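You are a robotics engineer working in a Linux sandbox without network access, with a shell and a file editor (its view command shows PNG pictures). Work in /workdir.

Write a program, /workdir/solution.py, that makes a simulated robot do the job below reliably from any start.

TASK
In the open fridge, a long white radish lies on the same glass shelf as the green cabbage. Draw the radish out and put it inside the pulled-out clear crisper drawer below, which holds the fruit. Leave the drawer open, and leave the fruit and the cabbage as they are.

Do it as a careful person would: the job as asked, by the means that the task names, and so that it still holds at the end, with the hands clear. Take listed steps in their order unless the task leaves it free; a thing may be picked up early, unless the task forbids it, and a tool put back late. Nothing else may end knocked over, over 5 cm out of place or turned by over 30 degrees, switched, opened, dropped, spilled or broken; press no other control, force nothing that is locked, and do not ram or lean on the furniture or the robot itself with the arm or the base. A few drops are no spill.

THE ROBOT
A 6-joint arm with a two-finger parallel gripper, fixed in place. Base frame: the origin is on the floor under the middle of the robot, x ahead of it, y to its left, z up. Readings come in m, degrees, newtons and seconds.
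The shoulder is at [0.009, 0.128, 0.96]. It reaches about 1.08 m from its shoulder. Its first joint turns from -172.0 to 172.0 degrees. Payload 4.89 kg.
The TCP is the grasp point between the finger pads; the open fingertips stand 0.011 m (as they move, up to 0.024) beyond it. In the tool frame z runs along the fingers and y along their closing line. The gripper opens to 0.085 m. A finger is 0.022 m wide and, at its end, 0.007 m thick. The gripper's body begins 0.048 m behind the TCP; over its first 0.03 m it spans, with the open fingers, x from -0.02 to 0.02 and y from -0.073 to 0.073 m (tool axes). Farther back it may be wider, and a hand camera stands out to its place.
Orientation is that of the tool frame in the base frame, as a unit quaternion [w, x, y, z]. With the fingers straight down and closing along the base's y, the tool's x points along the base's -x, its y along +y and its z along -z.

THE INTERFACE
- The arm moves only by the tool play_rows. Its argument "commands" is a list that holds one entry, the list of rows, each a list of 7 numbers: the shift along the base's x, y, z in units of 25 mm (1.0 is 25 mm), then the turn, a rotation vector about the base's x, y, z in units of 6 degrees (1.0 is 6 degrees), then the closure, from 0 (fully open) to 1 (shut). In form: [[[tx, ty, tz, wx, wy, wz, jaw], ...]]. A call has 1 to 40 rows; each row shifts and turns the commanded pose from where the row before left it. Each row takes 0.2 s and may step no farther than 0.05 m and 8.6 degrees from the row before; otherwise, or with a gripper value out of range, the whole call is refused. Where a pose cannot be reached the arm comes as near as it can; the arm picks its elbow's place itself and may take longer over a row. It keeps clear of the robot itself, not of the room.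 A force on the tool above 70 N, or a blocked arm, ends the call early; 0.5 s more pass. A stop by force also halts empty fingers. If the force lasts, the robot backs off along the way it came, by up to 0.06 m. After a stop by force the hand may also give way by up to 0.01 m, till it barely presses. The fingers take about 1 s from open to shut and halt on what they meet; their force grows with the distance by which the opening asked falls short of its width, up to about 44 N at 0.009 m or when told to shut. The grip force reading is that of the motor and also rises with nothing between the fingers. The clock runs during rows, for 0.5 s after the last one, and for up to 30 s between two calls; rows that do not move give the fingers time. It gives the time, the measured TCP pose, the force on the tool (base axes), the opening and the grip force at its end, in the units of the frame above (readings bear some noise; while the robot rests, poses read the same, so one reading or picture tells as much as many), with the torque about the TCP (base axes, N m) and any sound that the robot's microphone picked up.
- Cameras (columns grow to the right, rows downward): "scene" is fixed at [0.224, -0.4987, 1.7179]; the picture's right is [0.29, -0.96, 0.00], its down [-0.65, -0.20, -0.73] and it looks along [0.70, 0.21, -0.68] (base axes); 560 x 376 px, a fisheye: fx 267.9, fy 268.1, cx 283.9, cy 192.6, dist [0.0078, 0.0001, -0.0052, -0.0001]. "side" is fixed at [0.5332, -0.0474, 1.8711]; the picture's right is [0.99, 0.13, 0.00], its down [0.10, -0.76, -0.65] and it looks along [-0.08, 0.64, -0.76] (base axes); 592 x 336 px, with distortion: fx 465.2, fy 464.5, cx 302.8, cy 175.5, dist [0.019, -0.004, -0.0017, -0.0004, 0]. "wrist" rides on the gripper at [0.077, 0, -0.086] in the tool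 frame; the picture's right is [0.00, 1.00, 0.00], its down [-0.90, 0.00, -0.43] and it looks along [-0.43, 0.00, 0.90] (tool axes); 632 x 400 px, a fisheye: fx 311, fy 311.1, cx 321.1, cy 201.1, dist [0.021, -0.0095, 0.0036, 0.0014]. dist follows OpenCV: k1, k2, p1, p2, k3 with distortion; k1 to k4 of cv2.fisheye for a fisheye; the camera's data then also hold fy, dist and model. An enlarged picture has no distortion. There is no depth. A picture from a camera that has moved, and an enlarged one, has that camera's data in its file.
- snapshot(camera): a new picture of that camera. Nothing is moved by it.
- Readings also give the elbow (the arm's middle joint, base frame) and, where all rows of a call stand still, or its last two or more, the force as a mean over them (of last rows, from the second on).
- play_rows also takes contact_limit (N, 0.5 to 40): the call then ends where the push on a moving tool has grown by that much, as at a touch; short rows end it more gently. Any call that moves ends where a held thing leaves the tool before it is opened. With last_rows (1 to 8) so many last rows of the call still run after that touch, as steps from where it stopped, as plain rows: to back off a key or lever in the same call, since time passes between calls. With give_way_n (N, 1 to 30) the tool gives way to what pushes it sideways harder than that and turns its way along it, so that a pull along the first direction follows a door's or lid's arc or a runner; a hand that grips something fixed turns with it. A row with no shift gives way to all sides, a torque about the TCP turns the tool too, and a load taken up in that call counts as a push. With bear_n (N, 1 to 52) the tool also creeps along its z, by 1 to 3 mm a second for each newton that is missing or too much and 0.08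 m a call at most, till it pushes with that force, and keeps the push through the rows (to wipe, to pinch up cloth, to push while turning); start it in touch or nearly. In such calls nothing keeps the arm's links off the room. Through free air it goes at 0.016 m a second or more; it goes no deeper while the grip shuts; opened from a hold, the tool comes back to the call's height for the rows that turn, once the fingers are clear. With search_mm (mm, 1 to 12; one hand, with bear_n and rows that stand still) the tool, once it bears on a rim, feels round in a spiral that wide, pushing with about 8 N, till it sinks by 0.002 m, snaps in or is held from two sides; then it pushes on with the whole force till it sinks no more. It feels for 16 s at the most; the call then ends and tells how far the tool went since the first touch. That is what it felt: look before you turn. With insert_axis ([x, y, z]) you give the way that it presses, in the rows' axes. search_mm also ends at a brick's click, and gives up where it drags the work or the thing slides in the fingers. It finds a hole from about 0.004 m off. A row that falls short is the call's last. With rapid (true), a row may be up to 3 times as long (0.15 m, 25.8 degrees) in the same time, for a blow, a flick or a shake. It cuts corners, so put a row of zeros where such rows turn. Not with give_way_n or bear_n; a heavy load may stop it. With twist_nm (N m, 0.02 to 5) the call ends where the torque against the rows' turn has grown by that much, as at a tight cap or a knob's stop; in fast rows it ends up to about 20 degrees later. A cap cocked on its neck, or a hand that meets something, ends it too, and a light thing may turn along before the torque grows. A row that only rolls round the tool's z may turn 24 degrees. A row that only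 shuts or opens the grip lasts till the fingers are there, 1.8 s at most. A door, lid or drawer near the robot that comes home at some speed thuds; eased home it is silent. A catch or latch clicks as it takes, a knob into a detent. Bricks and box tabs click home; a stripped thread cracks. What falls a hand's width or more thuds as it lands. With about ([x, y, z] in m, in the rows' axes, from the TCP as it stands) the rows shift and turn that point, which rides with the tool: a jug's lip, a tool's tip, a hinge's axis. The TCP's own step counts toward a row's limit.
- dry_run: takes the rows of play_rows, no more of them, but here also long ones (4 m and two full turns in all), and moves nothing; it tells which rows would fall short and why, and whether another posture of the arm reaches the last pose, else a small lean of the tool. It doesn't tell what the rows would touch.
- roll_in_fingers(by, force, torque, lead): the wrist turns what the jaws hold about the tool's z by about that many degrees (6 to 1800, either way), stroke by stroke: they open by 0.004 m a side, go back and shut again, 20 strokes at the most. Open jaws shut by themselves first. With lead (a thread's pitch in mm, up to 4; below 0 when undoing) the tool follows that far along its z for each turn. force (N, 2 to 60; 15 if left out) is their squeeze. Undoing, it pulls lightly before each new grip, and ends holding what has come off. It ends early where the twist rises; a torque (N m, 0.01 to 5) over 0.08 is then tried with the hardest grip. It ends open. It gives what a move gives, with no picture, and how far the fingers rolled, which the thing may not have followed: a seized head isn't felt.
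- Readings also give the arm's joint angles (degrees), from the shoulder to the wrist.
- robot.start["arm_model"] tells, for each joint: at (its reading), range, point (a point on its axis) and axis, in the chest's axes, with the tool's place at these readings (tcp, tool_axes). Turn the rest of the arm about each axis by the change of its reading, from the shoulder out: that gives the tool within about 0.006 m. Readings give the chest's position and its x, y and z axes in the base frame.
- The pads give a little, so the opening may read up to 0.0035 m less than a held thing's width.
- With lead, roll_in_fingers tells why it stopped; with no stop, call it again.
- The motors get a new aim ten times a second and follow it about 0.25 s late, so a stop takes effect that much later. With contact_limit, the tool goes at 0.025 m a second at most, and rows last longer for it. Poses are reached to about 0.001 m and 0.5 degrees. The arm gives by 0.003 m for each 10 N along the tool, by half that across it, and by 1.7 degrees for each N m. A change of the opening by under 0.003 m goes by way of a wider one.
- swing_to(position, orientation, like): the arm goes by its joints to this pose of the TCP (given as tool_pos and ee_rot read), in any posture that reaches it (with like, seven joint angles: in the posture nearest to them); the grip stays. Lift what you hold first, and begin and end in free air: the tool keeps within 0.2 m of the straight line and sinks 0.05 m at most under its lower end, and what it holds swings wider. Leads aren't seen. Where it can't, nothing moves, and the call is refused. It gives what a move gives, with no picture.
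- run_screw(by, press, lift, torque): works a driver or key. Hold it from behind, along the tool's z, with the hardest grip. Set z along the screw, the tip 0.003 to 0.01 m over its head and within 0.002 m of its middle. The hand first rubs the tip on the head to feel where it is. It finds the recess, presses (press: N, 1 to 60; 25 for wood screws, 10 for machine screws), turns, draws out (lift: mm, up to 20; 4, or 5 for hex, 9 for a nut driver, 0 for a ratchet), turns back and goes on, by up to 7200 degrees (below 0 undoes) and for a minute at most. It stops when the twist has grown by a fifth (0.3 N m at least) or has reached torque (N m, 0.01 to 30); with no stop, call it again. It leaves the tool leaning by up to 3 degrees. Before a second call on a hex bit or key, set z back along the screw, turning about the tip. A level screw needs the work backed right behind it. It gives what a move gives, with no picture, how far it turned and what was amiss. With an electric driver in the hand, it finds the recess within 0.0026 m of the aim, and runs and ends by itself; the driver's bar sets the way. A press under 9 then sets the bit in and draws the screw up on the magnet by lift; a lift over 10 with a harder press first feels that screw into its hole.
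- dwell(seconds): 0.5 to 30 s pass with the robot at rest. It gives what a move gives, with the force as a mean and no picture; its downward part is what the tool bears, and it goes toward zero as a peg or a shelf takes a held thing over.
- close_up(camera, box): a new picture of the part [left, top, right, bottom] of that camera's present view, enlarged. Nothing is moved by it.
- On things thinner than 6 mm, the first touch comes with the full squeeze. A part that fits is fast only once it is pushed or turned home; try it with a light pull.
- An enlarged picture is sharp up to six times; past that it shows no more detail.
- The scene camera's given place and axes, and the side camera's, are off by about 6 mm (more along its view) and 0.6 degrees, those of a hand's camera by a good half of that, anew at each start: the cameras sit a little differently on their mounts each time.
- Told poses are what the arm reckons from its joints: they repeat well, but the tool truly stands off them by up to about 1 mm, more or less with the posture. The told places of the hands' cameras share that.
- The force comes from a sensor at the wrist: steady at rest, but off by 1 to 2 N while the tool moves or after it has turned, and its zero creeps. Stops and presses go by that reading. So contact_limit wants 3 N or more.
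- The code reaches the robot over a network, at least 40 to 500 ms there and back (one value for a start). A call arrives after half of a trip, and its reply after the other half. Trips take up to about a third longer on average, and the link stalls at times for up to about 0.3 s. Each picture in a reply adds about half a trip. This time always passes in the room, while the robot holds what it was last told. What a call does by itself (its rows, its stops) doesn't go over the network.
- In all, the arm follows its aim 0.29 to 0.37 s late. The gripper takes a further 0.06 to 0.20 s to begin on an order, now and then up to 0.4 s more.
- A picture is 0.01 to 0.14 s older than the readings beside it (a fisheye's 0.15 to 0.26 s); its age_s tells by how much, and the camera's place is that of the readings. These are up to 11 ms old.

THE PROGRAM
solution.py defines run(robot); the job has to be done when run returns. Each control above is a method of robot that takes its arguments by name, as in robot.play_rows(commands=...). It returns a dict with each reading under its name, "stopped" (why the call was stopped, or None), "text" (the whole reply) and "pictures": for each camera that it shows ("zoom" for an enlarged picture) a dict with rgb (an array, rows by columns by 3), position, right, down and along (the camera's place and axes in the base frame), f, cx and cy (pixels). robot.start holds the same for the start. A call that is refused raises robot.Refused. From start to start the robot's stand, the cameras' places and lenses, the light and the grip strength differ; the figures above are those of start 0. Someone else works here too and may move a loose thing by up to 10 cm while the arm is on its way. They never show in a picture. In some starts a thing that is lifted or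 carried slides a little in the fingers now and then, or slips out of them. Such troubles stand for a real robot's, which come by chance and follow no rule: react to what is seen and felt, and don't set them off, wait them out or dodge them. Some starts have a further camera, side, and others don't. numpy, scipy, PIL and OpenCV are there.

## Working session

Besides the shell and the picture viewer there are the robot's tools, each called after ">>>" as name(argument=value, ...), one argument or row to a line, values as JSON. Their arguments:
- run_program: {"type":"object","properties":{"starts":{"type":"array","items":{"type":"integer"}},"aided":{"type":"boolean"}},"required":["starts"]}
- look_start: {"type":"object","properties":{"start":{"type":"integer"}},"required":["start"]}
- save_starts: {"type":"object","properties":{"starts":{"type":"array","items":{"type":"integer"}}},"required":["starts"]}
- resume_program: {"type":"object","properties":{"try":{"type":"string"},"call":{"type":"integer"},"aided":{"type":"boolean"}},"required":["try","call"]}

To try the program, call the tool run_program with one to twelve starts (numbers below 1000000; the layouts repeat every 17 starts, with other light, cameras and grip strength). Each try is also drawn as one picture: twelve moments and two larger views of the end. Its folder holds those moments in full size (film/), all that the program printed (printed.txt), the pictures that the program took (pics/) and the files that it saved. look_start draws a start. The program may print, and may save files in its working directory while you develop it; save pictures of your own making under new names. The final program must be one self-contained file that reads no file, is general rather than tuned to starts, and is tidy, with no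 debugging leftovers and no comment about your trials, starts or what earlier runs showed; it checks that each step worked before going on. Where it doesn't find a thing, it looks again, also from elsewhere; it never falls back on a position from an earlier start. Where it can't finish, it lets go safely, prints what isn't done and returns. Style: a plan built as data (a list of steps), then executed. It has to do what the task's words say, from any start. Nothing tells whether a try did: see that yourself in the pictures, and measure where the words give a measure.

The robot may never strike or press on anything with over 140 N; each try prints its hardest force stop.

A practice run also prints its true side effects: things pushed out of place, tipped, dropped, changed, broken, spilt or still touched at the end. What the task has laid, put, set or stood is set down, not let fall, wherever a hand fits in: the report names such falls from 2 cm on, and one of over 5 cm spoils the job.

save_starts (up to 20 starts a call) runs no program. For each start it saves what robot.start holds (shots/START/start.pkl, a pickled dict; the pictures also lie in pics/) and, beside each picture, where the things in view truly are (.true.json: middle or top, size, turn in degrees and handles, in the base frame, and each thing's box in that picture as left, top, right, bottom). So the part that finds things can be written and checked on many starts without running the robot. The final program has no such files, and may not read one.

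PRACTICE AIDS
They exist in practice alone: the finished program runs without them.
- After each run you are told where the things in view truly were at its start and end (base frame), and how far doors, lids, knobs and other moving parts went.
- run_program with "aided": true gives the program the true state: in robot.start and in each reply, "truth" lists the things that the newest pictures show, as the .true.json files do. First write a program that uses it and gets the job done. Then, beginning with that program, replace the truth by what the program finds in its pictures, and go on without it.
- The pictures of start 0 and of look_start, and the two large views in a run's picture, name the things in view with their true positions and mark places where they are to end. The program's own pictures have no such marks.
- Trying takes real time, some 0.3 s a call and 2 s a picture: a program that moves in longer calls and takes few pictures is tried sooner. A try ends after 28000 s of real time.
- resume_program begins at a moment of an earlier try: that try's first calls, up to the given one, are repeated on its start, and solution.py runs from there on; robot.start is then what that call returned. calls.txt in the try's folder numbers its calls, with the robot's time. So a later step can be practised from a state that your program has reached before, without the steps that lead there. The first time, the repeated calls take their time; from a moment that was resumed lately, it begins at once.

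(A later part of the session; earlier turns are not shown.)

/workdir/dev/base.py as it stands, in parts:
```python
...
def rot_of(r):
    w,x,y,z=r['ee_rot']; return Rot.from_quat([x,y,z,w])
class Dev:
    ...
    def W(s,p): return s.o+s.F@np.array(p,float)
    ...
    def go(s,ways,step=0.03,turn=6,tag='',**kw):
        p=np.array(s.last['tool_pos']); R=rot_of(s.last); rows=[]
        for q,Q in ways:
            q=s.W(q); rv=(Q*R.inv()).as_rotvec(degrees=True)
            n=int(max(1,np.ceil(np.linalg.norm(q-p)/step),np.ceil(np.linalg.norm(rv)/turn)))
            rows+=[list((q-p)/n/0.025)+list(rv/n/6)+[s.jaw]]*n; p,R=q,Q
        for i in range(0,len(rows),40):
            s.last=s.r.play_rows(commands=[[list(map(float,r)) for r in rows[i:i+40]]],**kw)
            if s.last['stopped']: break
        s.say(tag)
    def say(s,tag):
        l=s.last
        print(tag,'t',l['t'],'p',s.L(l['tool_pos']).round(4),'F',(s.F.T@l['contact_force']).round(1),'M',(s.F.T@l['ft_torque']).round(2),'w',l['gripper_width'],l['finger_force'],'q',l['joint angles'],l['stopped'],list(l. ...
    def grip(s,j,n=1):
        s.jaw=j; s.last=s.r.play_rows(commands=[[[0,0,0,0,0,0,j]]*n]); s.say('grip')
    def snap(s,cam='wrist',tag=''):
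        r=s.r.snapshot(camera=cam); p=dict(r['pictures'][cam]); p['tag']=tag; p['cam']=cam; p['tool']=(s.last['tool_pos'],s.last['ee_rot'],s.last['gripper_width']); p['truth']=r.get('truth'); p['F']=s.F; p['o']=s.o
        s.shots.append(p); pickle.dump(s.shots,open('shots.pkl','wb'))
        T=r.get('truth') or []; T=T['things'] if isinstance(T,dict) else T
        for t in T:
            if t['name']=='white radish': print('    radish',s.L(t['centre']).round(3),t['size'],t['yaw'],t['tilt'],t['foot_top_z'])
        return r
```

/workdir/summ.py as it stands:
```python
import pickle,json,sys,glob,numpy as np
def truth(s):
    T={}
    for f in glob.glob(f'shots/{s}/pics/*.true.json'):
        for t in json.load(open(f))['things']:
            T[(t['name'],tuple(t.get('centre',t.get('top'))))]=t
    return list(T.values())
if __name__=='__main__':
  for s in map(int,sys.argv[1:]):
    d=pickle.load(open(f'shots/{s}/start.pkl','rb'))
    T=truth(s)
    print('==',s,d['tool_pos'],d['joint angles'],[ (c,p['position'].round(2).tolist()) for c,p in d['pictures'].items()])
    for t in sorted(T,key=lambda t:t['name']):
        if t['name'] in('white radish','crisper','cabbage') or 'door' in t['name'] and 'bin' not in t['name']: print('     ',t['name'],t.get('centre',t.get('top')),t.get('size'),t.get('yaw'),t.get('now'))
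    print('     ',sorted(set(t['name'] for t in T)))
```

View /workdir/runs/002_start5/film.png

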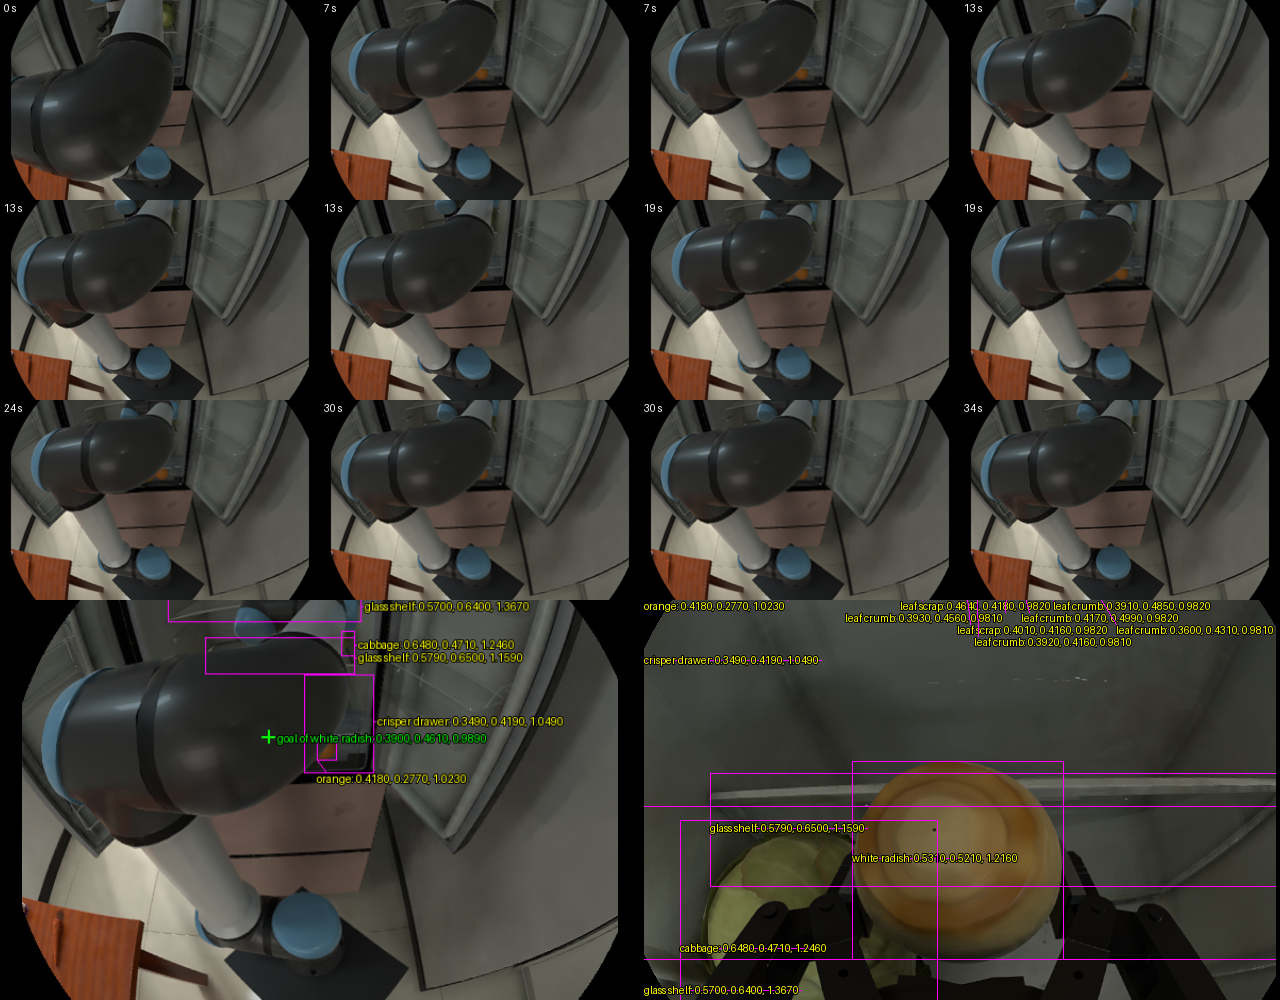

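View /workdir/m.png

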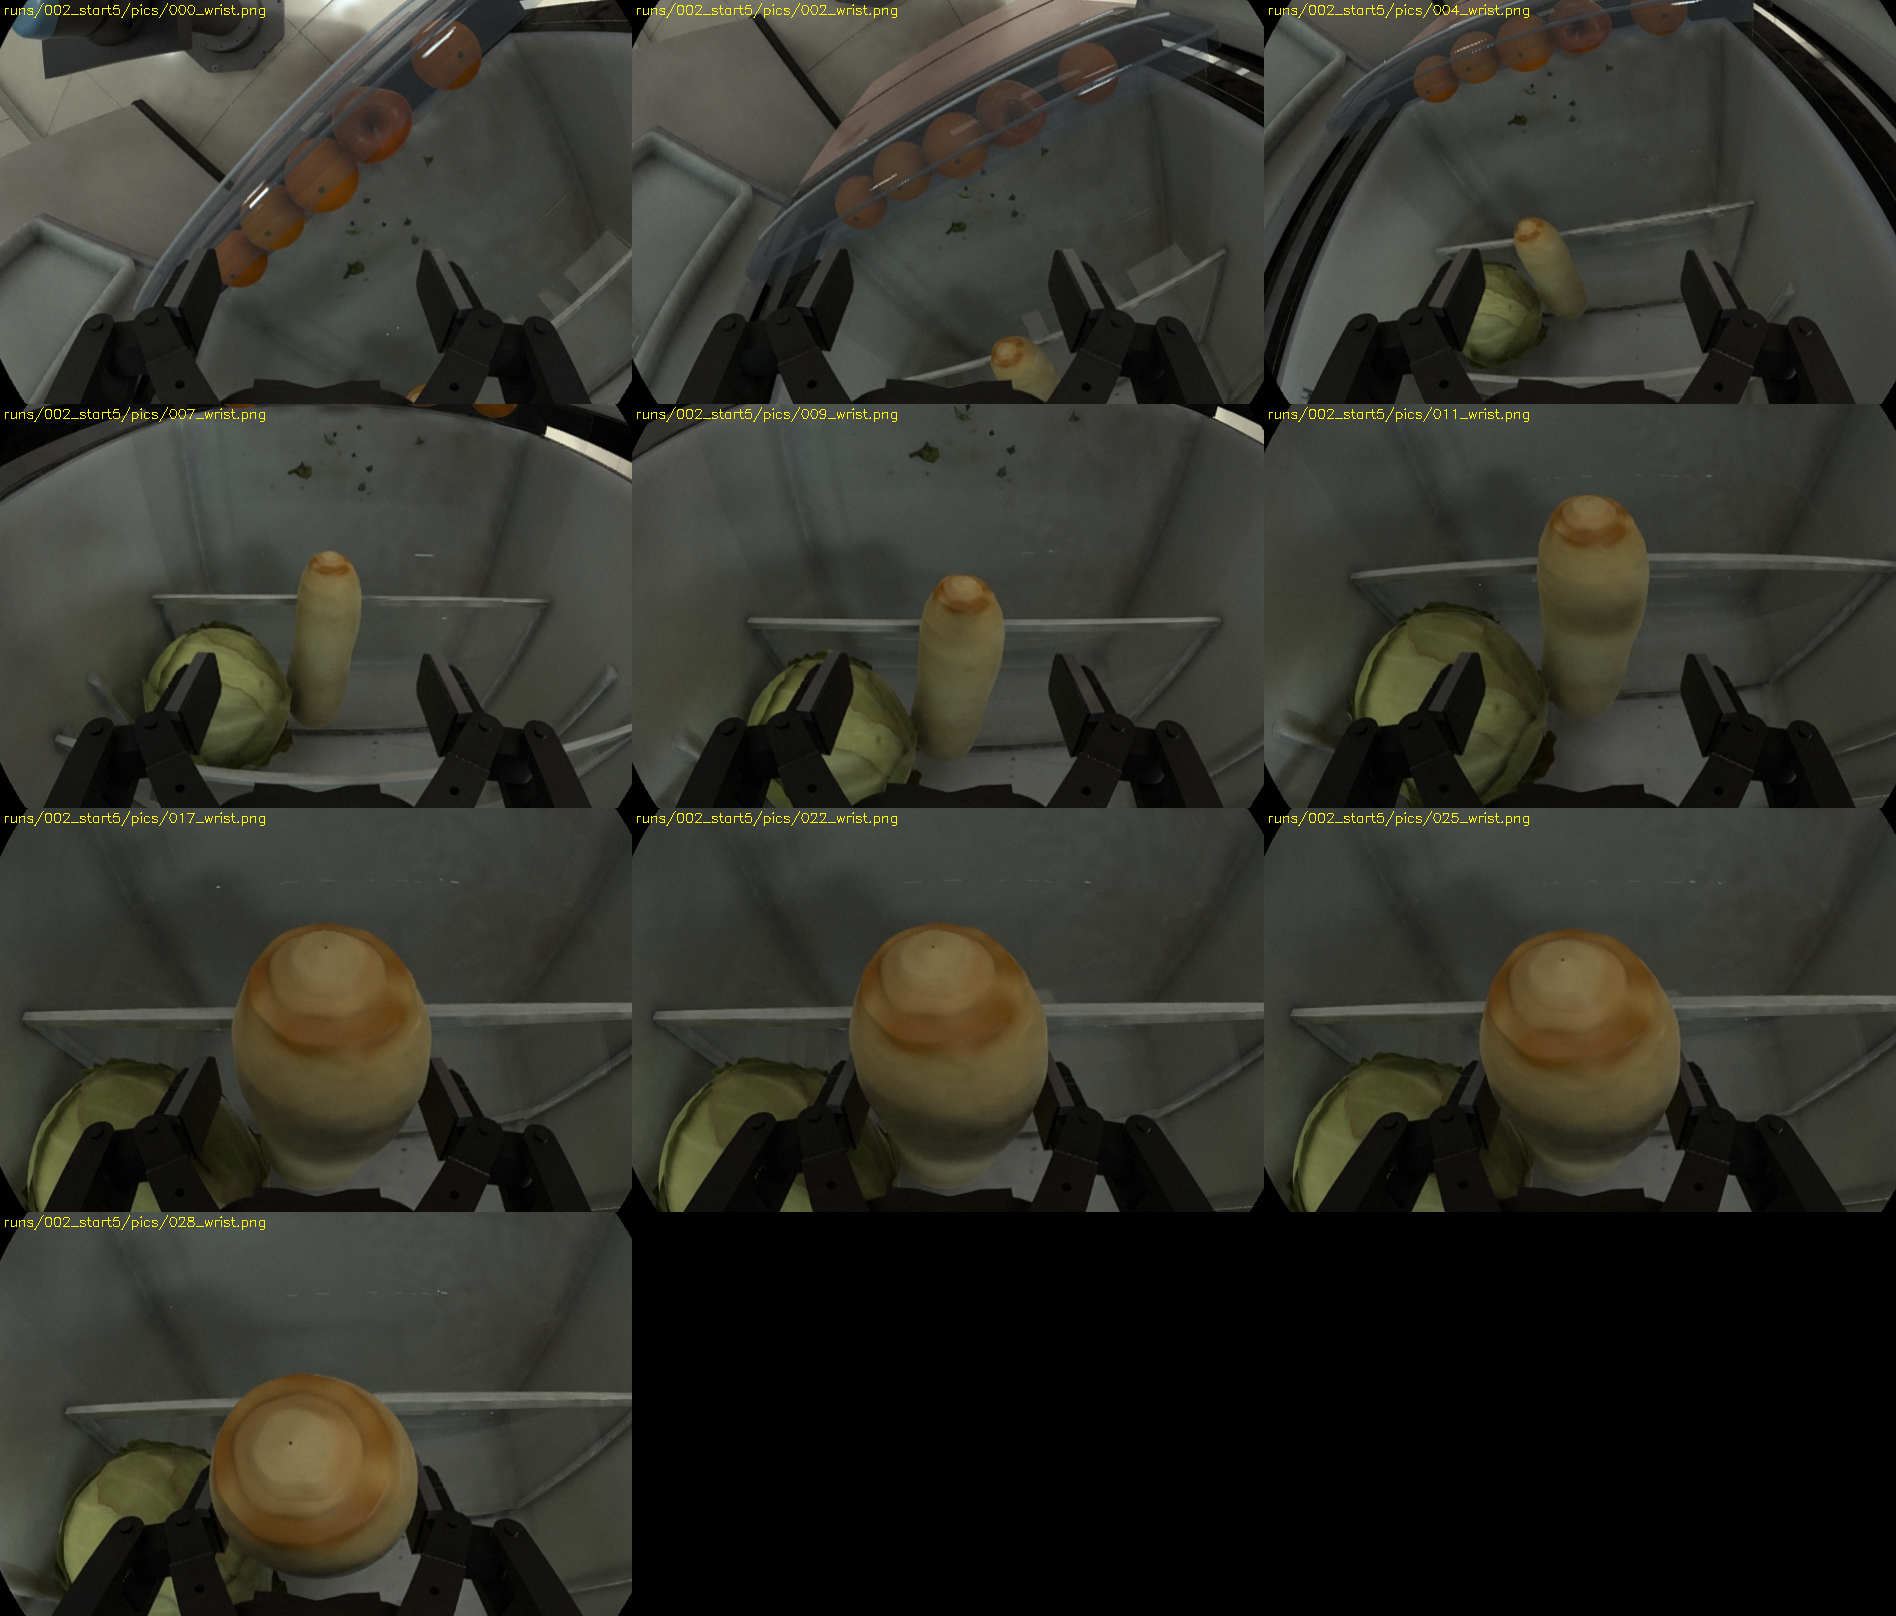

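```bash
cd /workdir; cat runs/002_start5/pics/020_zoom.json; echo; cat runs/002_start5/calls.txt | cut -c1-150 | head -12; python3 -c "
import cv2,numpy as np
a=[cv2.imread(f'runs/002_start5/pics/{n}_zoom.png') for n in ('015','020')];print(a[0].shape)
cv2.imwrite('m.png',(255*(np.hstack(a)/255)**0.6).astype('uint8'))"
```

```text
{"position": [-0.1769, 0.4731, 1.8119], "right": [-0.0356, -0.9994, 0.0], "down": [-0.6772, 0.0241, -0.7354], "along": [0.7349, -0.0262, -0.6776], "f": 649.0, "cx": 299.8, "cy": 216.4, "age_s": 0.063}
1 1.7 s play_rows
2 2.2 s snapshot
3 4.2 s play_rows
4 4.6 s snapshot
5 7.1 s play_rows
6 7.5 s snapshot
7 9.3 s play_rows
8 9.6 s snapshot
9 11.5 s play_rows
10 11.9 s snapshot
11 12.5 s snapshot
12 13.1 s snapshot
(335, 592, 3)
```

View /workdir/m.png

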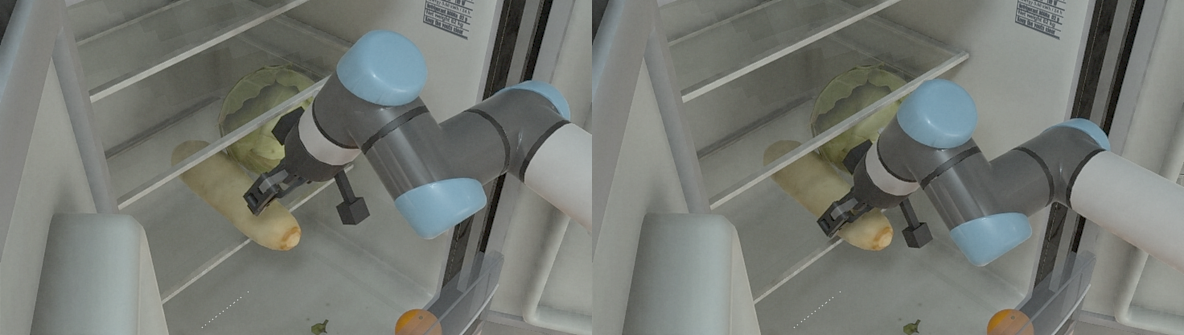

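```bash
cd /workdir; cat > dev/e2.py <<'E'
def run(robot):
    d=Dev(robot); cam=robot.start['pictures']['side']
    print([l for l in robot.start['text'].split('\n') if 'head' in l])
    def zoom(tag,half=70):
        R=rot_of(d.last); c=np.array(d.last['tool_pos'])+R.apply([0,0,-0.12])-cam['position']
        x=cam['cx']+cam['f']*(c@cam['right'])/(c@cam['along']); y=cam['cy']+cam['f']*(c@cam['down'])/(c@cam['along'])
        r=robot.close_up(camera='side',box=[int(x-half*1.76),int(y-half),int(x+half*1.76),int(y+half)])
        p=dict(r['pictures']['zoom']); p['tool']=(d.last['tool_pos'],d.last['ee_rot'],d.last['gripper_width']); p['q']=d.last['joint angles']; d.shots.append(p); pickle.dump(d.shots,open('shots.pkl','wb'))
    P=np.array([0.0,0.16,1.36])
    def facing(k):
        c=d.W(P+[0,-0.06,0.08]); view=c-cam['position']; view/=np.linalg.norm(view)
        z=d.R(50).as_matrix()[:,2]; z=z-view*(z@view); z/=np.linalg.norm(z)
        y=-view; x=np.cross(y,z)
        return Rot.from_matrix(np.column_stack([x,y,z]))*Rot.from_euler('z',k,degrees=True)
    d.go([(P,d.R(70))],tag='mid')
    for z in (1.25,1.36,1.45):
      for u in (-0.15,0,0.1):
        for pitch in (55,80):
            p0=np.array(d.last['tool_pos']); p1=d.W([u,0.2,z]); rv=(d.R(pitch)*rot_of(d.last).inv()).as_rotvec(degrees=True)
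            rows=[list((p1-p0)/0.025)+list(rv/6)+[0]]+[list(d.F@[0,-0.01,0]/0.025)+[0,0,0,0]]*39
            r=robot.dry_run(commands=[[list(map(float,x)) for x in rows]])
            print(z,u,pitch,r['text'][:230].replace('\n',' | '))
    print(r)
    P=np.array([-0.05,0.2,1.36])
    d.go([(P,facing(0))],tag='side'); zoom('a',95)
    d.go([(P,facing(-90))],tag='front'); zoom('b',95)
    d.grip(0.22); zoom('c',95)
E
cat dev/base.py dev/e2.py > solution.py
```

```text
(no output)
```

>>> run_program(
  starts=[5],
  aided=true,
)

```text
start 5: the program ran to its end; ended at 21 s after 25 calls; force stops 0; side effects: right door bin2 is still touched; picture: runs/003_start5/film.png
truly, at the start (base frame, m): white radish middle [0.55, 0.546, 1.198], turned -138.0 degrees; crisper top [0.39, 0.461, 0.989], turned -45.0 degrees; crisper drawer middle [0.349, 0.419, 1.049], slid to 0.25 (shut 0.0, open 0.25); orange middle [0.311, 0.376, 1.026], turned 27.0 degrees; apple middle [0.259, 0.424, 1.021], turned -25.0 degrees; orange middle [0.36, 0.323, 1.024], turned 95.0 degrees; orange middle [0.186, 0.495, 1.023], turned -45.0 degrees; orange middle [0.418, 0.277, 1.023], turned 165.0 degrees; leaf scrap middle [0.401, 0.416, 0.982], turned -45.0 degrees; leaf scrap middle [0.306, 0.502, 0.982], turned -45.0 degrees; leaf crumb middle [0.417, 0.499, 0.982], turned -45.0 degrees; leaf scrap middle [0.464, 0.418, 0.982], turned -45.0 degrees; cabbage middle [0.648, 0.48, 1.245], turned -45.0 degrees; lower right door bin middle [0.397, 0.007, 1.302], turned 72.0 degrees; glass shelf middle [0.579, 0.65, 1.159], turned -45.0 degrees; glass shelf middle [0.57, 0.64, 1.367], turned -45.0 degrees
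truly, at the end (base frame, m): white radish middle [0.55, 0.546, 1.198], turned -138.0 degrees; crisper top [0.39, 0.461, 0.989], turned -45.0 degrees; glass shelf middle [0.57, 0.64, 1.367], turned -45.0 degrees; glass shelf middle [0.57, 0.641, 1.495], turned -45.0 degrees; cabbage middle [0.648, 0.48, 1.245], turned -45.0 degrees; thermostat dial middle [0.526, 0.592, 1.63], turned to -22.5 degrees (shut -112.0, open 112.0); crisper drawer middle [0.349, 0.419, 1.049], slid to 0.25 (shut 0.0, open 0.25); glass shelf middle [0.579, 0.65, 1.159], turned -45.0 degrees; apple middle [0.259, 0.424, 1.021], turned -25.0 degrees; orange middle [0.311, 0.376, 1.026], turned 27.0 degrees; orange middle [0.186, 0.495, 1.023], turned -45.0 degrees; leaf scrap middle [0.306, 0.502, 0.982], turned -45.0 degrees; orange middle [0.36, 0.323, 1.024], turned 95.0 degrees; leaf scrap middle [0.401, 0.416, 0.982], turned -45.0 degrees; leaf scrap middle [0.464, 0.418, 0.982], turned -45.0 degrees; orange middle [0.418, 0.277, 1.023], turned 165.0 degrees
truly, parts that move: crisper drawer slides from 0 (shut) to 250 (open) mm: 250 at the start, 250 to 250 on the way, 250 at the end; thermostat dial turns from -112 (shut) to 112 (open) degrees: -22.5 at the start, -22.5 to -22.5 on the way, -22.5 at the end
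name': 'cabbage', 'centre': [0.648, 0.48, 1.245], 'size': [0.172, 0.172, 0.169], 'yaw': -45.0, 'tilt': 0, 'foot_top_z': [1.161, 1.329]}, {'name': 'glass shelf', 'centre': [0.57, 0.641, 1.495], 'size': [0.513, 0.337, 0.004], 'yaw': -45.0, 'tilt': 0, 'foot_top_z': [1.493, 1.497]}, {'name': 'crisper drawer', 'centre': [0.349, 0.419, 1.049], 'handles': [[0.26, 0.33, 1.122]], 'moves': 'slides', 'axis': [-0.71, -0.71, 0.0], 'now': 0.25, 'shut_open': [0.0, 0.25]}, {'name': 'thermostat dial', 'centre': [0.526, 0.592, 1.63], 'handles': [[0.521, 0.588, 1.63]], 'moves': 'turns', 'axis': [0.71, 0.71, 0.0], 'pivot': [0.53, 0.596, 1.63], 'now': -22.5, 'shut_open': [-112.0, 112.0]}, {'name': 'orange', 'centre': [0.311, 0.376, 1.026], 'size': [0.076, 0.076, 0.073], 'yaw': 27.0, 'tilt': 0, 'foot_top_z': [0.989, 1.063]}, {'name': 'glass shelf', 'centre': [0.579, 0.65, 1.159], 'size': [0.513, 0.311, 0.004], 'yaw': -45.0, 'tilt': 0, 'foot_top_z': [1.157, 1.161]}, {'name': 'apple', 'centre': [0.259, 0.424, 1.021], 'size': [0.078, 0.076, 0.068], 'yaw': -25.0, 'tilt': 8, 'foot_top_z': [0.981, 1.06]}, {'name': 'orange', 'centre': [0.36, 0.323, 1.024], 'size': [0.072, 0.072, 0.069], 'yaw': 95.0, 'tilt': 0, 'foot_top_z': [0.989, 1.059]}, {'name': 'orange', 'centre': [0.418, 0.277, 1.023], 'size': [0.07, 0.07, 0.067], 'yaw': 165.0, 'tilt': 0, 'foot_top_z': [0.989, 1.057]}, {'name': 'leaf scrap', 'centre': [0.401, 0.416, 0.982], 'size': [0.019, 0.019, 0.004], 'yaw': -45.0, 'tilt': 0, 'foot_top_z': [0.98, 0.984]}, {'name': 'leaf crumb', 'centre': [0.417, 0.499, 0.982], 'size': [0.013, 0.015, 0.004], 'yaw': -45.0, 'tilt': 0, 'foot_top_z': [0.98, 0.984]}, {'name': 'leaf scrap', 'centre': [0.306, 0.502, 0.982], 'size': [0.015, 0.014, 0.004], 'yaw': -45.0, 'tilt': 0, 'foot_top_z': [0.98, 0.984]}, {'name':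 'orange', 'centre': [0.186, 0.495, 1.023], 'size': [0.07, 0.07, 0.067], 'yaw': -45.0, 'tilt': 0, 'foot_top_z': [0.989, 1.057]}], 'pictures': {}}
side t 13.0 p [-0.0568  0.196   1.3653] F [1.8 2.1 0.1] M [-0.05  0.12  0.4 ] w 0.0851 0.0 q [23.4, -0.7, 0.0, 76.6, 76.7, 28.8, -47.1] None [] []
front t 17.9 p [-0.0644  0.1996  1.3625] F [ 3.2  1.3 -0.5] M [0.05 0.32 0.41] w 0.0851 0.0 q [24.8, 0.1, 0.0, 76.2, 78.0, 29.3, -116.4] stopped in row 14: the arm was blocked (forearm on something outside); the commanded pose is now the measured one [] []
grip t 20.0 p [-0.065   0.1995  1.3624] F [ 3.2  1.1 -0.9] M [0.08 0.37 0.38] w 0.0664 0.0 q [24.9, 0.0, 0.0, 76.3, 78.1, 29.3, -116.3] None [] []
```

```bash
cd /workdir; head -21 runs/003_start5/printed.txt | cut -c1-200; cat > dev/grid.py <<'E'
import pickle,cv2,numpy as np
from scipy.spatial.transform import Rotation as Rot
S=pickle.load(open('runs/003_start5/shots.pkl','rb')); out=[]
for i,p in enumerate(S[:2]):
    im=cv2.resize((255*(p['rgb'][...,::-1]/255)**0.5).astype('uint8'),None,fx=2,fy=2,interpolation=cv2.INTER_CUBIC)
    w,x,y,z=p['tool'][1]; R=Rot.from_quat([x,y,z,w])
    def pr(a,b):
        c=np.array(p['tool'][0])+R.apply([a,0,b] if i==0 else [0,a,b])-p['position']
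        return (int(2*(p['cx']+p['f']*(c@p['right'])/(c@p['along']))),int(2*(p['cy']+p['f']*(c@p['down'])/(c@p['along']))))
    for a in np.arange(-0.1,0.121,0.02):
        for b in np.arange(-0.3,0.021,0.02): cv2.circle(im,pr(a,b),2 if abs(a)<1e-6 or abs(b*10-round(b*10))<1e-6 else 1,(0,255,255),-1)
    out.append(im[:,150:1050])
cv2.imwrite('m.png',np.hstack(out))
E
python3 dev/grid.py
```

```text
['head pan, tilt: [40.7, 50.1]']
mid t 2.7 p [-1.0000e-04  1.5930e-01  1.3601e+00] F [ 1.6 -0.2 -0.5] M [0.06 0.25 0.11] w 0.0851 0.1 q [39.8, -0.9, 0.0, 65.5, 84.4, 88.4, -5.0] None [] []
1.25 -0.15 55 would fall short: row 16, 17, 18, 19, 20, 21, 22, 23, 24, 25, 26, 27, 28, 29, 30, 31, 32, 33, 34, 35, 36, 37, 38, 39, 40 (row 16: the arm would meet the robot's body; short by 0.011 m an
1.25 -0.15 80 would fall short: row 25, 26, 27, 28, 29, 30, 31, 32, 33, 34, 35, 36, 37, 38, 39, 40 (row 25: the arm would meet the robot's body; short by 0.008 m and 0.0 degrees; another posture of th
1.25 0 55 would fall short: row 11, 12, 13, 14, 15, 16, 17, 18, 19, 20, 21, 22, 23, 24, 25, 26, 27, 28, 29, 30, 31, 32, 33, 34, 35, 36, 37, 38, 39, 40 (row 11: the arm would meet the robot's body; sho
1.25 0 80 would fall short: row 20, 21, 22, 23, 24, 25, 26, 27, 28, 29, 30, 31, 32, 33, 34, 35, 36, 37, 38, 39, 40 (row 20: the arm would meet the robot's body; short by 0.004 m and 0.0 degrees; anoth
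1.25 0.1 55 would fall short: row 32, 33, 34, 35, 36, 37, 38, 39, 40 (row 32: the arm can't take that pose from this posture; short by 0.01 m and 0.0 degrees; no clear posture reaches the last pose fr
1.25 0.1 80 every row is in reach
1.36 -0.15 55 would fall short: row 19, 20, 21, 22, 23, 24, 25, 26, 27, 28, 29, 30, 31, 32, 33, 34, 35, 36, 37, 38, 39, 40 (row 19: the arm would meet the robot's body; short by 0.011 m and 0.0 degree
1.36 -0.15 80 would fall short: row 32, 33, 34, 35, 36, 37, 38, 39, 40 (row 32: the arm would meet the robot's body; short by 0.008 m and 0.0 degrees; another posture of the arm reaches the last pose)
1.36 0 55 would fall short: row 14, 15, 16, 17, 18, 19, 20, 21, 22, 23, 24, 25, 26, 27, 28, 29, 30, 31, 32, 33, 34, 35, 36, 37, 38, 39, 40 (row 14: the arm would meet the robot's body; short by 0.012 
1.36 0 80 would fall short: row 26, 27, 28, 29, 30, 31, 32, 33, 34, 35, 36, 37, 38, 39, 40 (row 26: the arm would meet the robot's body; short by 0.005 m and 0.0 degrees; another posture of the arm re
1.36 0.1 55 would fall short: row 32, 33, 34, 35, 36, 37, 38, 39, 40 (row 32: the arm can't take that pose from this posture; short by 0.01 m and 0.0 degrees; no clear posture reaches the last pose fr
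1.36 0.1 80 every row is in reach
1.45 -0.15 55 would fall short: row 26, 27, 28, 29, 30, 31, 32, 33, 34, 35, 36, 37, 38, 39, 40 (row 26: the arm would meet the robot's body; short by 0.005 m and 0.0 degrees; another posture of the ar
1.45 -0.15 80 would fall short: row 1, 2, 3, 4, 5, 6, 7 (row 1: joint 3 at its end (1 is at the shoulder); short by 0.035 m and 2.0 degrees; another posture of the arm reaches the last pose)
1.45 0 55 would fall short: row 19, 20, 21, 22, 23, 24, 25, 26, 27, 28, 29, 30, 31, 32, 33, 34, 35, 36, 37, 38, 39, 40 (row 19: the arm would meet the robot's body; short by 0.004 m and 0.0 degrees; n
1.45 0 80 would fall short: row 1, 2, 40 (row 1: joint 3 at its end (1 is at the shoulder); short by 0.008 m and 1.0 degrees; another posture of the arm reaches the last pose)
1.45 0.1 55 would fall short: row 32, 33, 34, 35, 36, 37, 38, 39, 40 (row 32: the arm can't take that pose from this posture; short by 0.01 m and 0.0 degrees; no clear posture reaches the last pose fr
1.45 0.1 80 would fall short: row 1 (row 1: joint 3 at its end (1 is at the shoulder); short by 0.007 m and 1.0 degrees; another posture of the arm reaches the last pose)
{'stopped': None, 'text': 'would fall short: row 1 (row 1: joint 3 at its end (1 is at the shoulder); short by 0.007 m and 1.0 degrees; another posture of the arm reaches the last pose)', 'would fall 
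```

View /workdir/m.png

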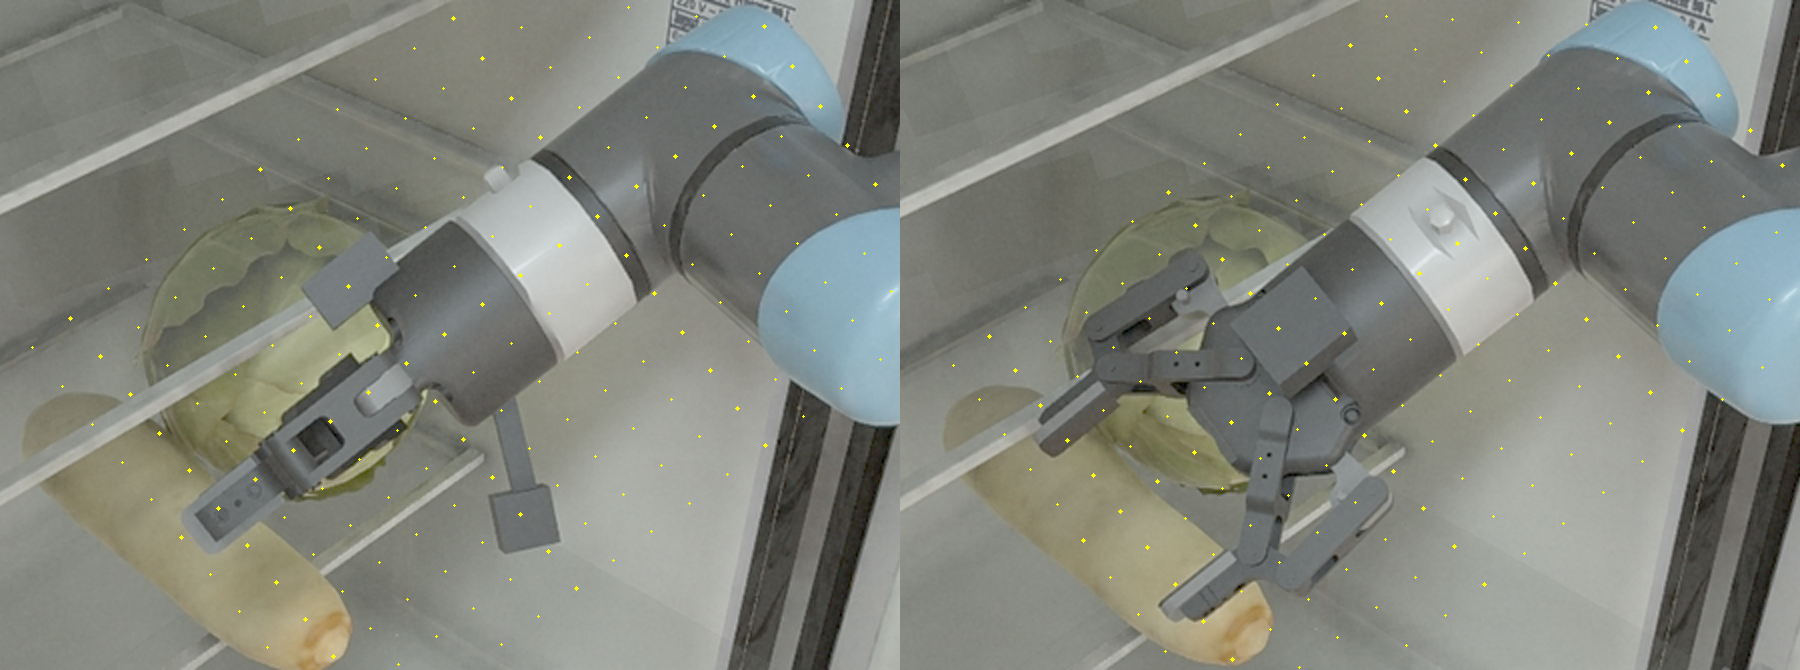

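>>> save_starts(
  starts=[20,21,22,23,24,25,26,27,28,29,30,31,32,33,34,35,36,37,38,39],
)

```text
shots/20: start.pkl, pics/000_scene.true.json, pics/000_wrist.true.json, pics/000_side.true.json
shots/21: start.pkl, pics/000_scene.true.json, pics/000_wrist.true.json, pics/000_side.true.json
shots/22: start.pkl, pics/000_scene.true.json, pics/000_wrist.true.json, pics/000_side.true.json
shots/23: start.pkl, pics/000_scene.true.json, pics/000_wrist.true.json, pics/000_side.true.json
shots/24: start.pkl, pics/000_scene.true.json, pics/000_wrist.true.json, pics/000_side.true.json
shots/25: start.pkl, pics/000_scene.true.json, pics/000_wrist.true.json, pics/000_side.true.json
shots/26: start.pkl, pics/000_scene.true.json, pics/000_wrist.true.json, pics/000_side.true.json
shots/27: start.pkl, pics/000_scene.true.json, pics/000_wrist.true.json, pics/000_side.true.json
shots/28: start.pkl, pics/000_scene.true.json, pics/000_wrist.true.json, pics/000_side.true.json
shots/29: start.pkl, pics/000_scene.true.json, pics/000_wrist.true.json, pics/000_side.true.json
shots/30: start.pkl, pics/000_scene.true.json, pics/000_wrist.true.json, pics/000_side.true.json
shots/31: start.pkl, pics/000_scene.true.json, pics/000_wrist.true.json, pics/000_side.true.json
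shots/32: start.pkl, pics/000_scene.true.json, pics/000_wrist.true.json, pics/000_side.true.json
shots/33: start.pkl, pics/000_scene.true.json, pics/000_wrist.true.json, pics/000_side.true.json
shots/34: start.pkl, pics/000_scene.true.json, pics/000_wrist.true.json, pics/000_side.true.json
shots/35: start.pkl, pics/000_scene.true.json, pics/000_wrist.true.json, pics/000_side.true.json
shots/36: start.pkl, pics/000_scene.true.json, pics/000_wrist.true.json, pics/000_side.true.json
shots/37: start.pkl, pics/000_scene.true.json, pics/000_wrist.true.json, pics/000_side.true.json
shots/38: start.pkl, pics/000_scene.true.json, pics/000_wrist.true.json, pics/000_side.true.json
shots/39: start.pkl, pics/000_scene.true.json, pics/000_wrist.true.json, pics/000_side.true.json
```

>>> save_starts(
  starts=[40,41,42,43,44,45,46,47,48,49,50,51,52,53,54,55,56,57,58,59],
)

```text
shots/40: start.pkl, pics/000_scene.true.json, pics/000_wrist.true.json, pics/000_side.true.json
shots/41: start.pkl, pics/000_scene.true.json, pics/000_wrist.true.json, pics/000_side.true.json
shots/42: start.pkl, pics/000_scene.true.json, pics/000_wrist.true.json, pics/000_side.true.json
shots/43: start.pkl, pics/000_scene.true.json, pics/000_wrist.true.json, pics/000_side.true.json
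shots/44: start.pkl, pics/000_scene.true.json, pics/000_wrist.true.json, pics/000_side.true.json
shots/45: start.pkl, pics/000_scene.true.json, pics/000_wrist.true.json, pics/000_side.true.json
shots/46: start.pkl, pics/000_scene.true.json, pics/000_wrist.true.json, pics/000_side.true.json
shots/47: start.pkl, pics/000_scene.true.json, pics/000_wrist.true.json, pics/000_side.true.json
shots/48: start.pkl, pics/000_scene.true.json, pics/000_wrist.true.json, pics/000_side.true.json
shots/49: start.pkl, pics/000_scene.true.json, pics/000_wrist.true.json, pics/000_side.true.json
shots/50: start.pkl, pics/000_scene.true.json, pics/000_wrist.true.json, pics/000_side.true.json
shots/51: start.pkl, pics/000_scene.true.json, pics/000_wrist.true.json, pics/000_side.true.json
shots/52: start.pkl, pics/000_scene.true.json, pics/000_wrist.true.json, pics/000_side.true.json
shots/53: start.pkl, pics/000_scene.true.json, pics/000_wrist.true.json, pics/000_side.true.json
shots/54: start.pkl, pics/000_scene.true.json, pics/000_wrist.true.json, pics/000_side.true.json
shots/55: start.pkl, pics/000_scene.true.json, pics/000_wrist.true.json, pics/000_side.true.json
shots/56: start.pkl, pics/000_scene.true.json, pics/000_wrist.true.json, pics/000_side.true.json
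shots/57: start.pkl, pics/000_scene.true.json, pics/000_wrist.true.json, pics/000_side.true.json
shots/58: start.pkl, pics/000_scene.true.json, pics/000_wrist.true.json, pics/000_side.true.json
shots/59: start.pkl, pics/000_scene.true.json, pics/000_wrist.true.json, pics/000_side.true.json
```

```bash
cd /workdir; python3 - <<'E'
import pickle,numpy as np
from summ import truth
names={}
for s in range(60):
    d=pickle.load(open(f'shots/{s}/start.pkl','rb')); T=truth(s)
    cr=[t for t in T if t['name']=='crisper'][0]; ra=[t for t in T if t['name']=='white radish'][0]
    v=np.array([1,1,0])/2**.5;u=np.array([1,-1,0])/2**.5;F=np.column_stack([u,v,[0,0,1]]);o=np.array(cr['top'])-0.185*v;o[2]=0
    L=lambda p:(F.T@(np.array(p)-o)).round(3).tolist()
    if s>=17: print(s,s%17,L([0.06,0,0])[:2],L(d['tool_pos']),d['joint angles'][:2],cr['yaw'],L(ra['centre'])[:2],len(d['pictures']),d['pictures']['wrist']['f'])
    for t in T:
        if 'leaf' not in t['name'] and 'centre' in t: names.setdefault((t['name'],round(t['centre'][2],2)),(L(t['centre']),t.get('size'),t.get('yaw'),[L(h) for h in t.get('handles',[])]))
for k in sorted(names): print(k,names[k])
E
```

```text
17 0 [-0.007, -0.525] [-0.061, -0.179, 1.344] [31.3, -14.4] -45.0 [0.053, 0.357] 3 311.0
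18 1 [-0.008, -0.475] [-0.201, -0.112, 1.344] [53.8, -6.3] -45.0 [0.052, 0.358] 3 311.0
19 2 [0.093, -0.425] [0.016, -0.081, 1.344] [35.3, -14.0] -45.0 [0.054, 0.358] 3 311.0
20 3 [0.042, -0.425] [0.104, -0.043, 1.344] [15.5, -9.6] -45.0 [0.052, 0.358] 3 311.0
21 4 [0.043, -0.475] [0.13, -0.151, 1.38] [6.4, -13.1] -45.0 [0.054, 0.358] 3 311.0
22 5 [0.093, -0.374] [-0.134, -0.075, 1.344] [61.2, -11.1] -45.0 [0.052, 0.358] 3 311.0
23 6 [-0.007, -0.525] [0.004, -0.183, 1.344] [20.1, -15.3] -45.0 [0.053, 0.357] 3 311.0
24 7 [-0.008, -0.475] [0.218, -0.237, 1.394] [-22.6, -12.7] -45.0 [0.052, 0.358] 3 311.0
25 8 [0.092, -0.425] [0.139, -0.039, 1.23] [17.8, -15.6] -45.0 [0.052, 0.358] 3 311.0
26 9 [0.042, -0.425] [0.049, -0.082, 1.343] [20.8, -15.3] -45.0 [0.052, 0.358] 3 311.0
27 10 [0.042, -0.474] [-0.067, -0.135, 1.344] [40.7, -13.4] -45.0 [0.053, 0.358] 3 311.0
28 11 [0.093, -0.374] [0.174, -0.049, 1.344] [7.4, -16.2] -45.0 [0.052, 0.358] 3 311.0
29 12 [0.092, -0.425] [0.139, -0.039, 1.229] [17.8, -15.5] -45.0 [0.052, 0.358] 3 311.0
30 13 [0.042, -0.425] [0.185, -0.126, 1.344] [-4.4, -16.8] -45.0 [0.052, 0.358] 3 311.0
31 14 [0.043, -0.475] [-0.045, -0.132, 1.39] [37.2, -9.7] -45.0 [0.054, 0.358] 3 311.0
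32 15 [0.093, -0.374] [-0.117, -0.066, 1.344] [58.1, -11.4] -45.0 [0.053, 0.358] 3 311.0
33 16 [0.093, -0.374] [-0.167, -0.096, 1.344] [67.3, -10.3] -45.0 [0.052, 0.358] 3 311.0
34 0 [-0.007, -0.525] [0.212, -0.281, 1.344] [-21.0, -17.1] -45.0 [0.053, 0.357] 3 311.0
35 1 [-0.008, -0.475] [-0.01, -0.131, 1.344] [22.1, -15.1] -45.0 [0.052, 0.358] 3 311.0
36 2 [0.093, -0.425] [0.036, -0.08, 1.343] [31.9, -14.4] -45.0 [0.054, 0.358] 3 311.0
37 3 [0.042, -0.425] [-0.04, -0.081, 1.344] [36.1, -14.0] -45.0 [0.052, 0.358] 3 311.0
38 4 [0.043, -0.475] [0.217, -0.195, 1.344] [-11.0, -17.0] -45.0 [0.054, 0.358] 3 311.0
39 5 [0.093, -0.374] [-0.018, 0.045, 1.23] [41.7, -9.3] -45.0 [0.053, 0.358] 3 311.0
40 6 [-0.007, -0.525] [-0.246, -0.232, 1.382] [63.3, -7.5] -45.0 [0.053, 0.357] 3 311.0
41 7 [-0.008, -0.475] [-0.249, -0.184, 1.344] [63.9, -10.7] -45.0 [0.052, 0.358] 3 311.0
42 8 [0.093, -0.425] [-0.167, -0.146, 1.383] [67.5, -6.8] -45.0 [0.054, 0.358] 3 311.0
43 9 [0.042, -0.425] [0.192, -0.13, 1.402] [-6.0, -11.6] -45.0 [0.052, 0.358] 3 311.0
44 10 [0.043, -0.475] [-0.087, -0.139, 1.344] [44.4, -13.0] -45.0 [0.054, 0.358] 3 311.0
45 11 [0.093, -0.374] [0.183, -0.052, 1.344] [5.7, -16.3] -45.0 [0.052, 0.358] 3 311.0
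46 12 [0.092, -0.425] [0.139, -0.039, 1.229] [17.8, -15.5] -45.0 [0.052, 0.358] 3 311.0
47 13 [0.042, -0.425] [0.243, -0.165, 1.474] [-16.8, -1.4] -45.0 [0.052, 0.358] 3 311.0
48 14 [0.043, -0.475] [-0.033, -0.131, 1.383] [35.1, -10.6] -45.0 [0.054, 0.358] 3 311.0
49 15 [0.093, -0.374] [0.001, -0.032, 1.344] [37.8, -13.7] -45.0 [0.052, 0.358] 3 311.0
50 16 [0.093, -0.374] [-0.235, -0.154, 1.465] [81.2, 7.0] -45.0 [0.052, 0.358] 3 311.0
51 0 [-0.007, -0.525] [0.022, -0.186, 1.343] [16.8, -15.6] -45.0 [0.053, 0.357] 3 311.0
52 1 [-0.008, -0.475] [-0.225, -0.171, 1.343] [59.5, -11.2] -45.0 [0.052, 0.358] 3 311.0
53 2 [0.092, -0.425] [-0.034, -0.088, 1.344] [43.7, -13.1] -45.0 [0.052, 0.358] 3 311.0
54 3 [0.042, -0.425] [-0.16, -0.113, 1.344] [56.9, -11.5] -45.0 [0.052, 0.358] 3 311.0
55 4 [0.043, -0.475] [-0.055, -0.133, 1.344] [38.9, -13.6] -45.0 [0.054, 0.358] 3 311.0
56 5 [0.093, -0.374] [-0.017, 0.046, 1.23] [41.7, -9.2] -45.0 [0.053, 0.358] 3 311.0
57 6 [-0.007, -0.525] [-0.084, -0.181, 1.372] [35.3, -11.6] -45.0 [0.053, 0.357] 3 311.0
58 7 [-0.008, -0.475] [0.243, -0.263, 1.344] [-29.0, -17.1] -45.0 [0.052, 0.358] 3 311.0
59 8 [0.092, -0.425] [-0.109, -0.113, 1.344] [56.7, -11.6] -45.0 [0.052, 0.358] 3 311.0
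('apple', 1.02) ([-0.066, 0.065, 1.021], [0.078, 0.076, 0.068], -25.0, [])
('cabbage', 1.25) ([0.169, 0.381, 1.245], [0.172, 0.172, 0.169], -45.0, [])
('crisper drawer', 1.05) ([0.0, 0.126, 1.049], None, None, [[0.0, -0.0, 1.122]])
('glass shelf', 1.16) ([-0.0, 0.452, 1.159], [0.513, 0.311, 0.004], -45.0, [])
('glass shelf', 1.37) ([0.001, 0.439, 1.367], [0.513, 0.339, 0.004], -45.0, [])
('left fridge door', 1.34) ([-0.407, -0.058, 1.336], None, None, [[-0.483, -0.111, 0.955]])
('lower left door bin', 1.08) ([-0.363, -0.127, 1.077], [0.19, 0.098, 0.104], -173.0, [])
('lower right door bin', 1.3) ([0.327, -0.132, 1.302], [0.19, 0.098, 0.104], 72.0, [])
('orange', 1.02) ([0.077, 0.065, 1.024], [0.072, 0.072, 0.069], 95.0, [])
('orange', 1.03) ([0.004, 0.069, 1.026], [0.076, 0.076, 0.073], 27.0, [])
('right fridge door', 1.34) ([0.383, -0.072, 1.337], None, None, [[0.447, -0.139, 0.955]])
('sealing strip', 1.32) ([-0.453, -0.211, 1.318], None, None, [])
('upper left door bin', 1.43) ([-0.364, -0.127, 1.432], [0.19, 0.098, 0.104], -173.0, [])
('upper right door bin', 1.51) ([0.327, -0.132, 1.507], [0.19, 0.098, 0.104], 72.0, [])
('white radish', 1.2) ([0.053, 0.357, 1.198], [0.268, 0.079, 0.074], -138.0, [])
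```

```bash
cd /workdir; cat >> dev/base.py <<'E'
    def track(s,r):
        T=r.get('truth') or []; T=T['things'] if isinstance(T,dict) else T
        if not hasattr(s,'K'): s.K={}
        for t in T:
            if t['name'] in('white radish','cabbage','apple'):
                v=(s.L(t['centre']).round(3),t['yaw'],t['tilt']); o=s.K.get(t['name'])
                if o is None or np.abs(o[0]-v[0]).max()>0.002 or abs(o[1]-v[1])>1 or abs(o[2]-v[2])>1:
                    s.K[t['name']]=v
                    if o is not None: print('      ',t['name'],*v)
    def say(s,tag):
        l=s.last
        print(tag,'t',l['t'],'p',s.L(l['tool_pos']).round(3),'F',(s.F.T@l['contact_force']).round(1),'Mt',(rot_of(l).inv().apply(l['ft_torque'])).round(2),'w',l['gripper_width'],l['finger_force'],l['stopped'] or '',[x[:150] for x in l['text'].split('\n') if x.split(':')[0] not in ('t','tool_pos','ee_rot','contact_force','ft_torque','gripper_width','finger_force','joint angles','elbow','chest position','chest axes','head pan, tilt',"joints allow a turn about the tool's z of")] or '')
        s.track(l)
    def snap(s,cam='wrist',tag=''):
        r=s.r.snapshot(camera=cam); p=dict(r['pictures'][cam]); p['tag']=tag; p['cam']=cam; p['tool']=(s.last['tool_pos'],s.last['ee_rot'],s.last['gripper_width']); p['truth']=r.get('truth'); p['F']=s.F; p['o']=s.o
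        s.shots.append(p); pickle.dump(s.shots,open('shots.pkl','wb')); s.track(r)
    def face(s,target):
        b=s.L([0.06,0,0]); p=s.L(s.last['tool_pos']); R0=rot_of(s.last)
        a0=np.arctan2(*(p-b)[:2]); a1=np.arctan2(*(np.array(target)-b)[:2]); r=np.hypot(*(p-b)[:2]); sl=Slerp([0,1],Rot.concatenate([R0,s.R(90)]))
        ways=[]
        for k in np.linspace(0,1,9)[1:]:
            a=a0+k*(a1-a0); rr=r+0.02*k*k
            ways.append(([b[0]+rr*np.sin(a),b[1]+rr*np.cos(a),p[2]+k*k*(1.36-p[2])],sl(k)))
        s.go(ways,tag='face',step=0.04,turn=7)
np.set_printoptions(suppress=True)
E
cat > dev/e3.py <<'E'
def run(robot):
    d=Dev(robot); d.track(robot.start)
    d.face([-0.03,0.05,1.36]); d.snap(tag='face')
    d.go([((-0.05,0.075,1.365),d.R(72))],tag='look1'); d.snap(tag='l1')
    d.go([((0.05,0.18,1.36),d.R(75,0))],tag='look2'); d.snap(tag='l2')
    d.go([((-0.06,0.18,1.28),d.R(66,-25))],tag='look3'); d.snap(tag='l3')
    for k in range(3):
        c,yaw,_=d.K['white radish']; head=yaw+135; a=np.radians(head); ax=np.array([-np.sin(a),np.cos(a),0]); lf=np.array([-ax[1],ax[0],0])
        g=c-0.044*ax+0.004*lf; g[2]=1.200
        if g[1]>0.33 or abs(head)>30: print('FAR',c,head); d.snap(tag='far'); d.go([((0.0,0.18,1.36),d.R(75,0))],tag='look2'); d.snap(tag='far2'); return
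        R=d.R(54,head+2); z=d.F.T@R.as_matrix()[:,2]
        d.go([(g-0.075*z,R)],tag='pre'); d.snap(tag='pre')
        if np.abs(d.K['white radish'][0]-c).max()<0.003: break
    d.go([(g,R)],tag='in',contact_limit=5); d.snap(tag='in')
    d.grip(1.0,1)
    d.go([(g+[-0.03,-0.008,0.008],R)],step=0.008,tag='left')
    d.go([((-0.02,0.24,1.225),d.R(54,-3))],step=0.012,tag='out'); d.snap(tag='out')
    d.last=robot.dwell(seconds=0.5); d.say('dwell')
    d.go([((-0.045,0.185,1.225),d.R(54,-35)),((-0.035,0.18,1.225),d.R(55,-60)),((-0.015,0.195,1.22),d.R(56,-90))],step=0.015,turn=5,tag='turn'); d.snap(tag='turned')
    d.go([((-0.015,0.195,1.06),d.R(56,-90))],step=0.015,tag='down')
    d.go([((-0.015,0.195,1.015),d.R(56,-90))],step=0.004,tag='touch',contact_limit=7); d.snap(tag='down')
    d.last=robot.dwell(seconds=0.5); d.say('dwell')
    d.grip(0,1)
    p=d.L(d.last['tool_pos'])
    d.go([(p+[-0.02,0,0.07],d.R(56,-90)),(p+[-0.02,-0.01,0.2],d.R(70,-90))],step=0.015,tag='up'); d.snap(tag='up')
    d.go([((0,0.15,1.31),d.R(85,0))],tag='check'); d.snap(tag='check')
E
cat dev/base.py dev/e3.py > solution.py
```

```text
(no output)
```

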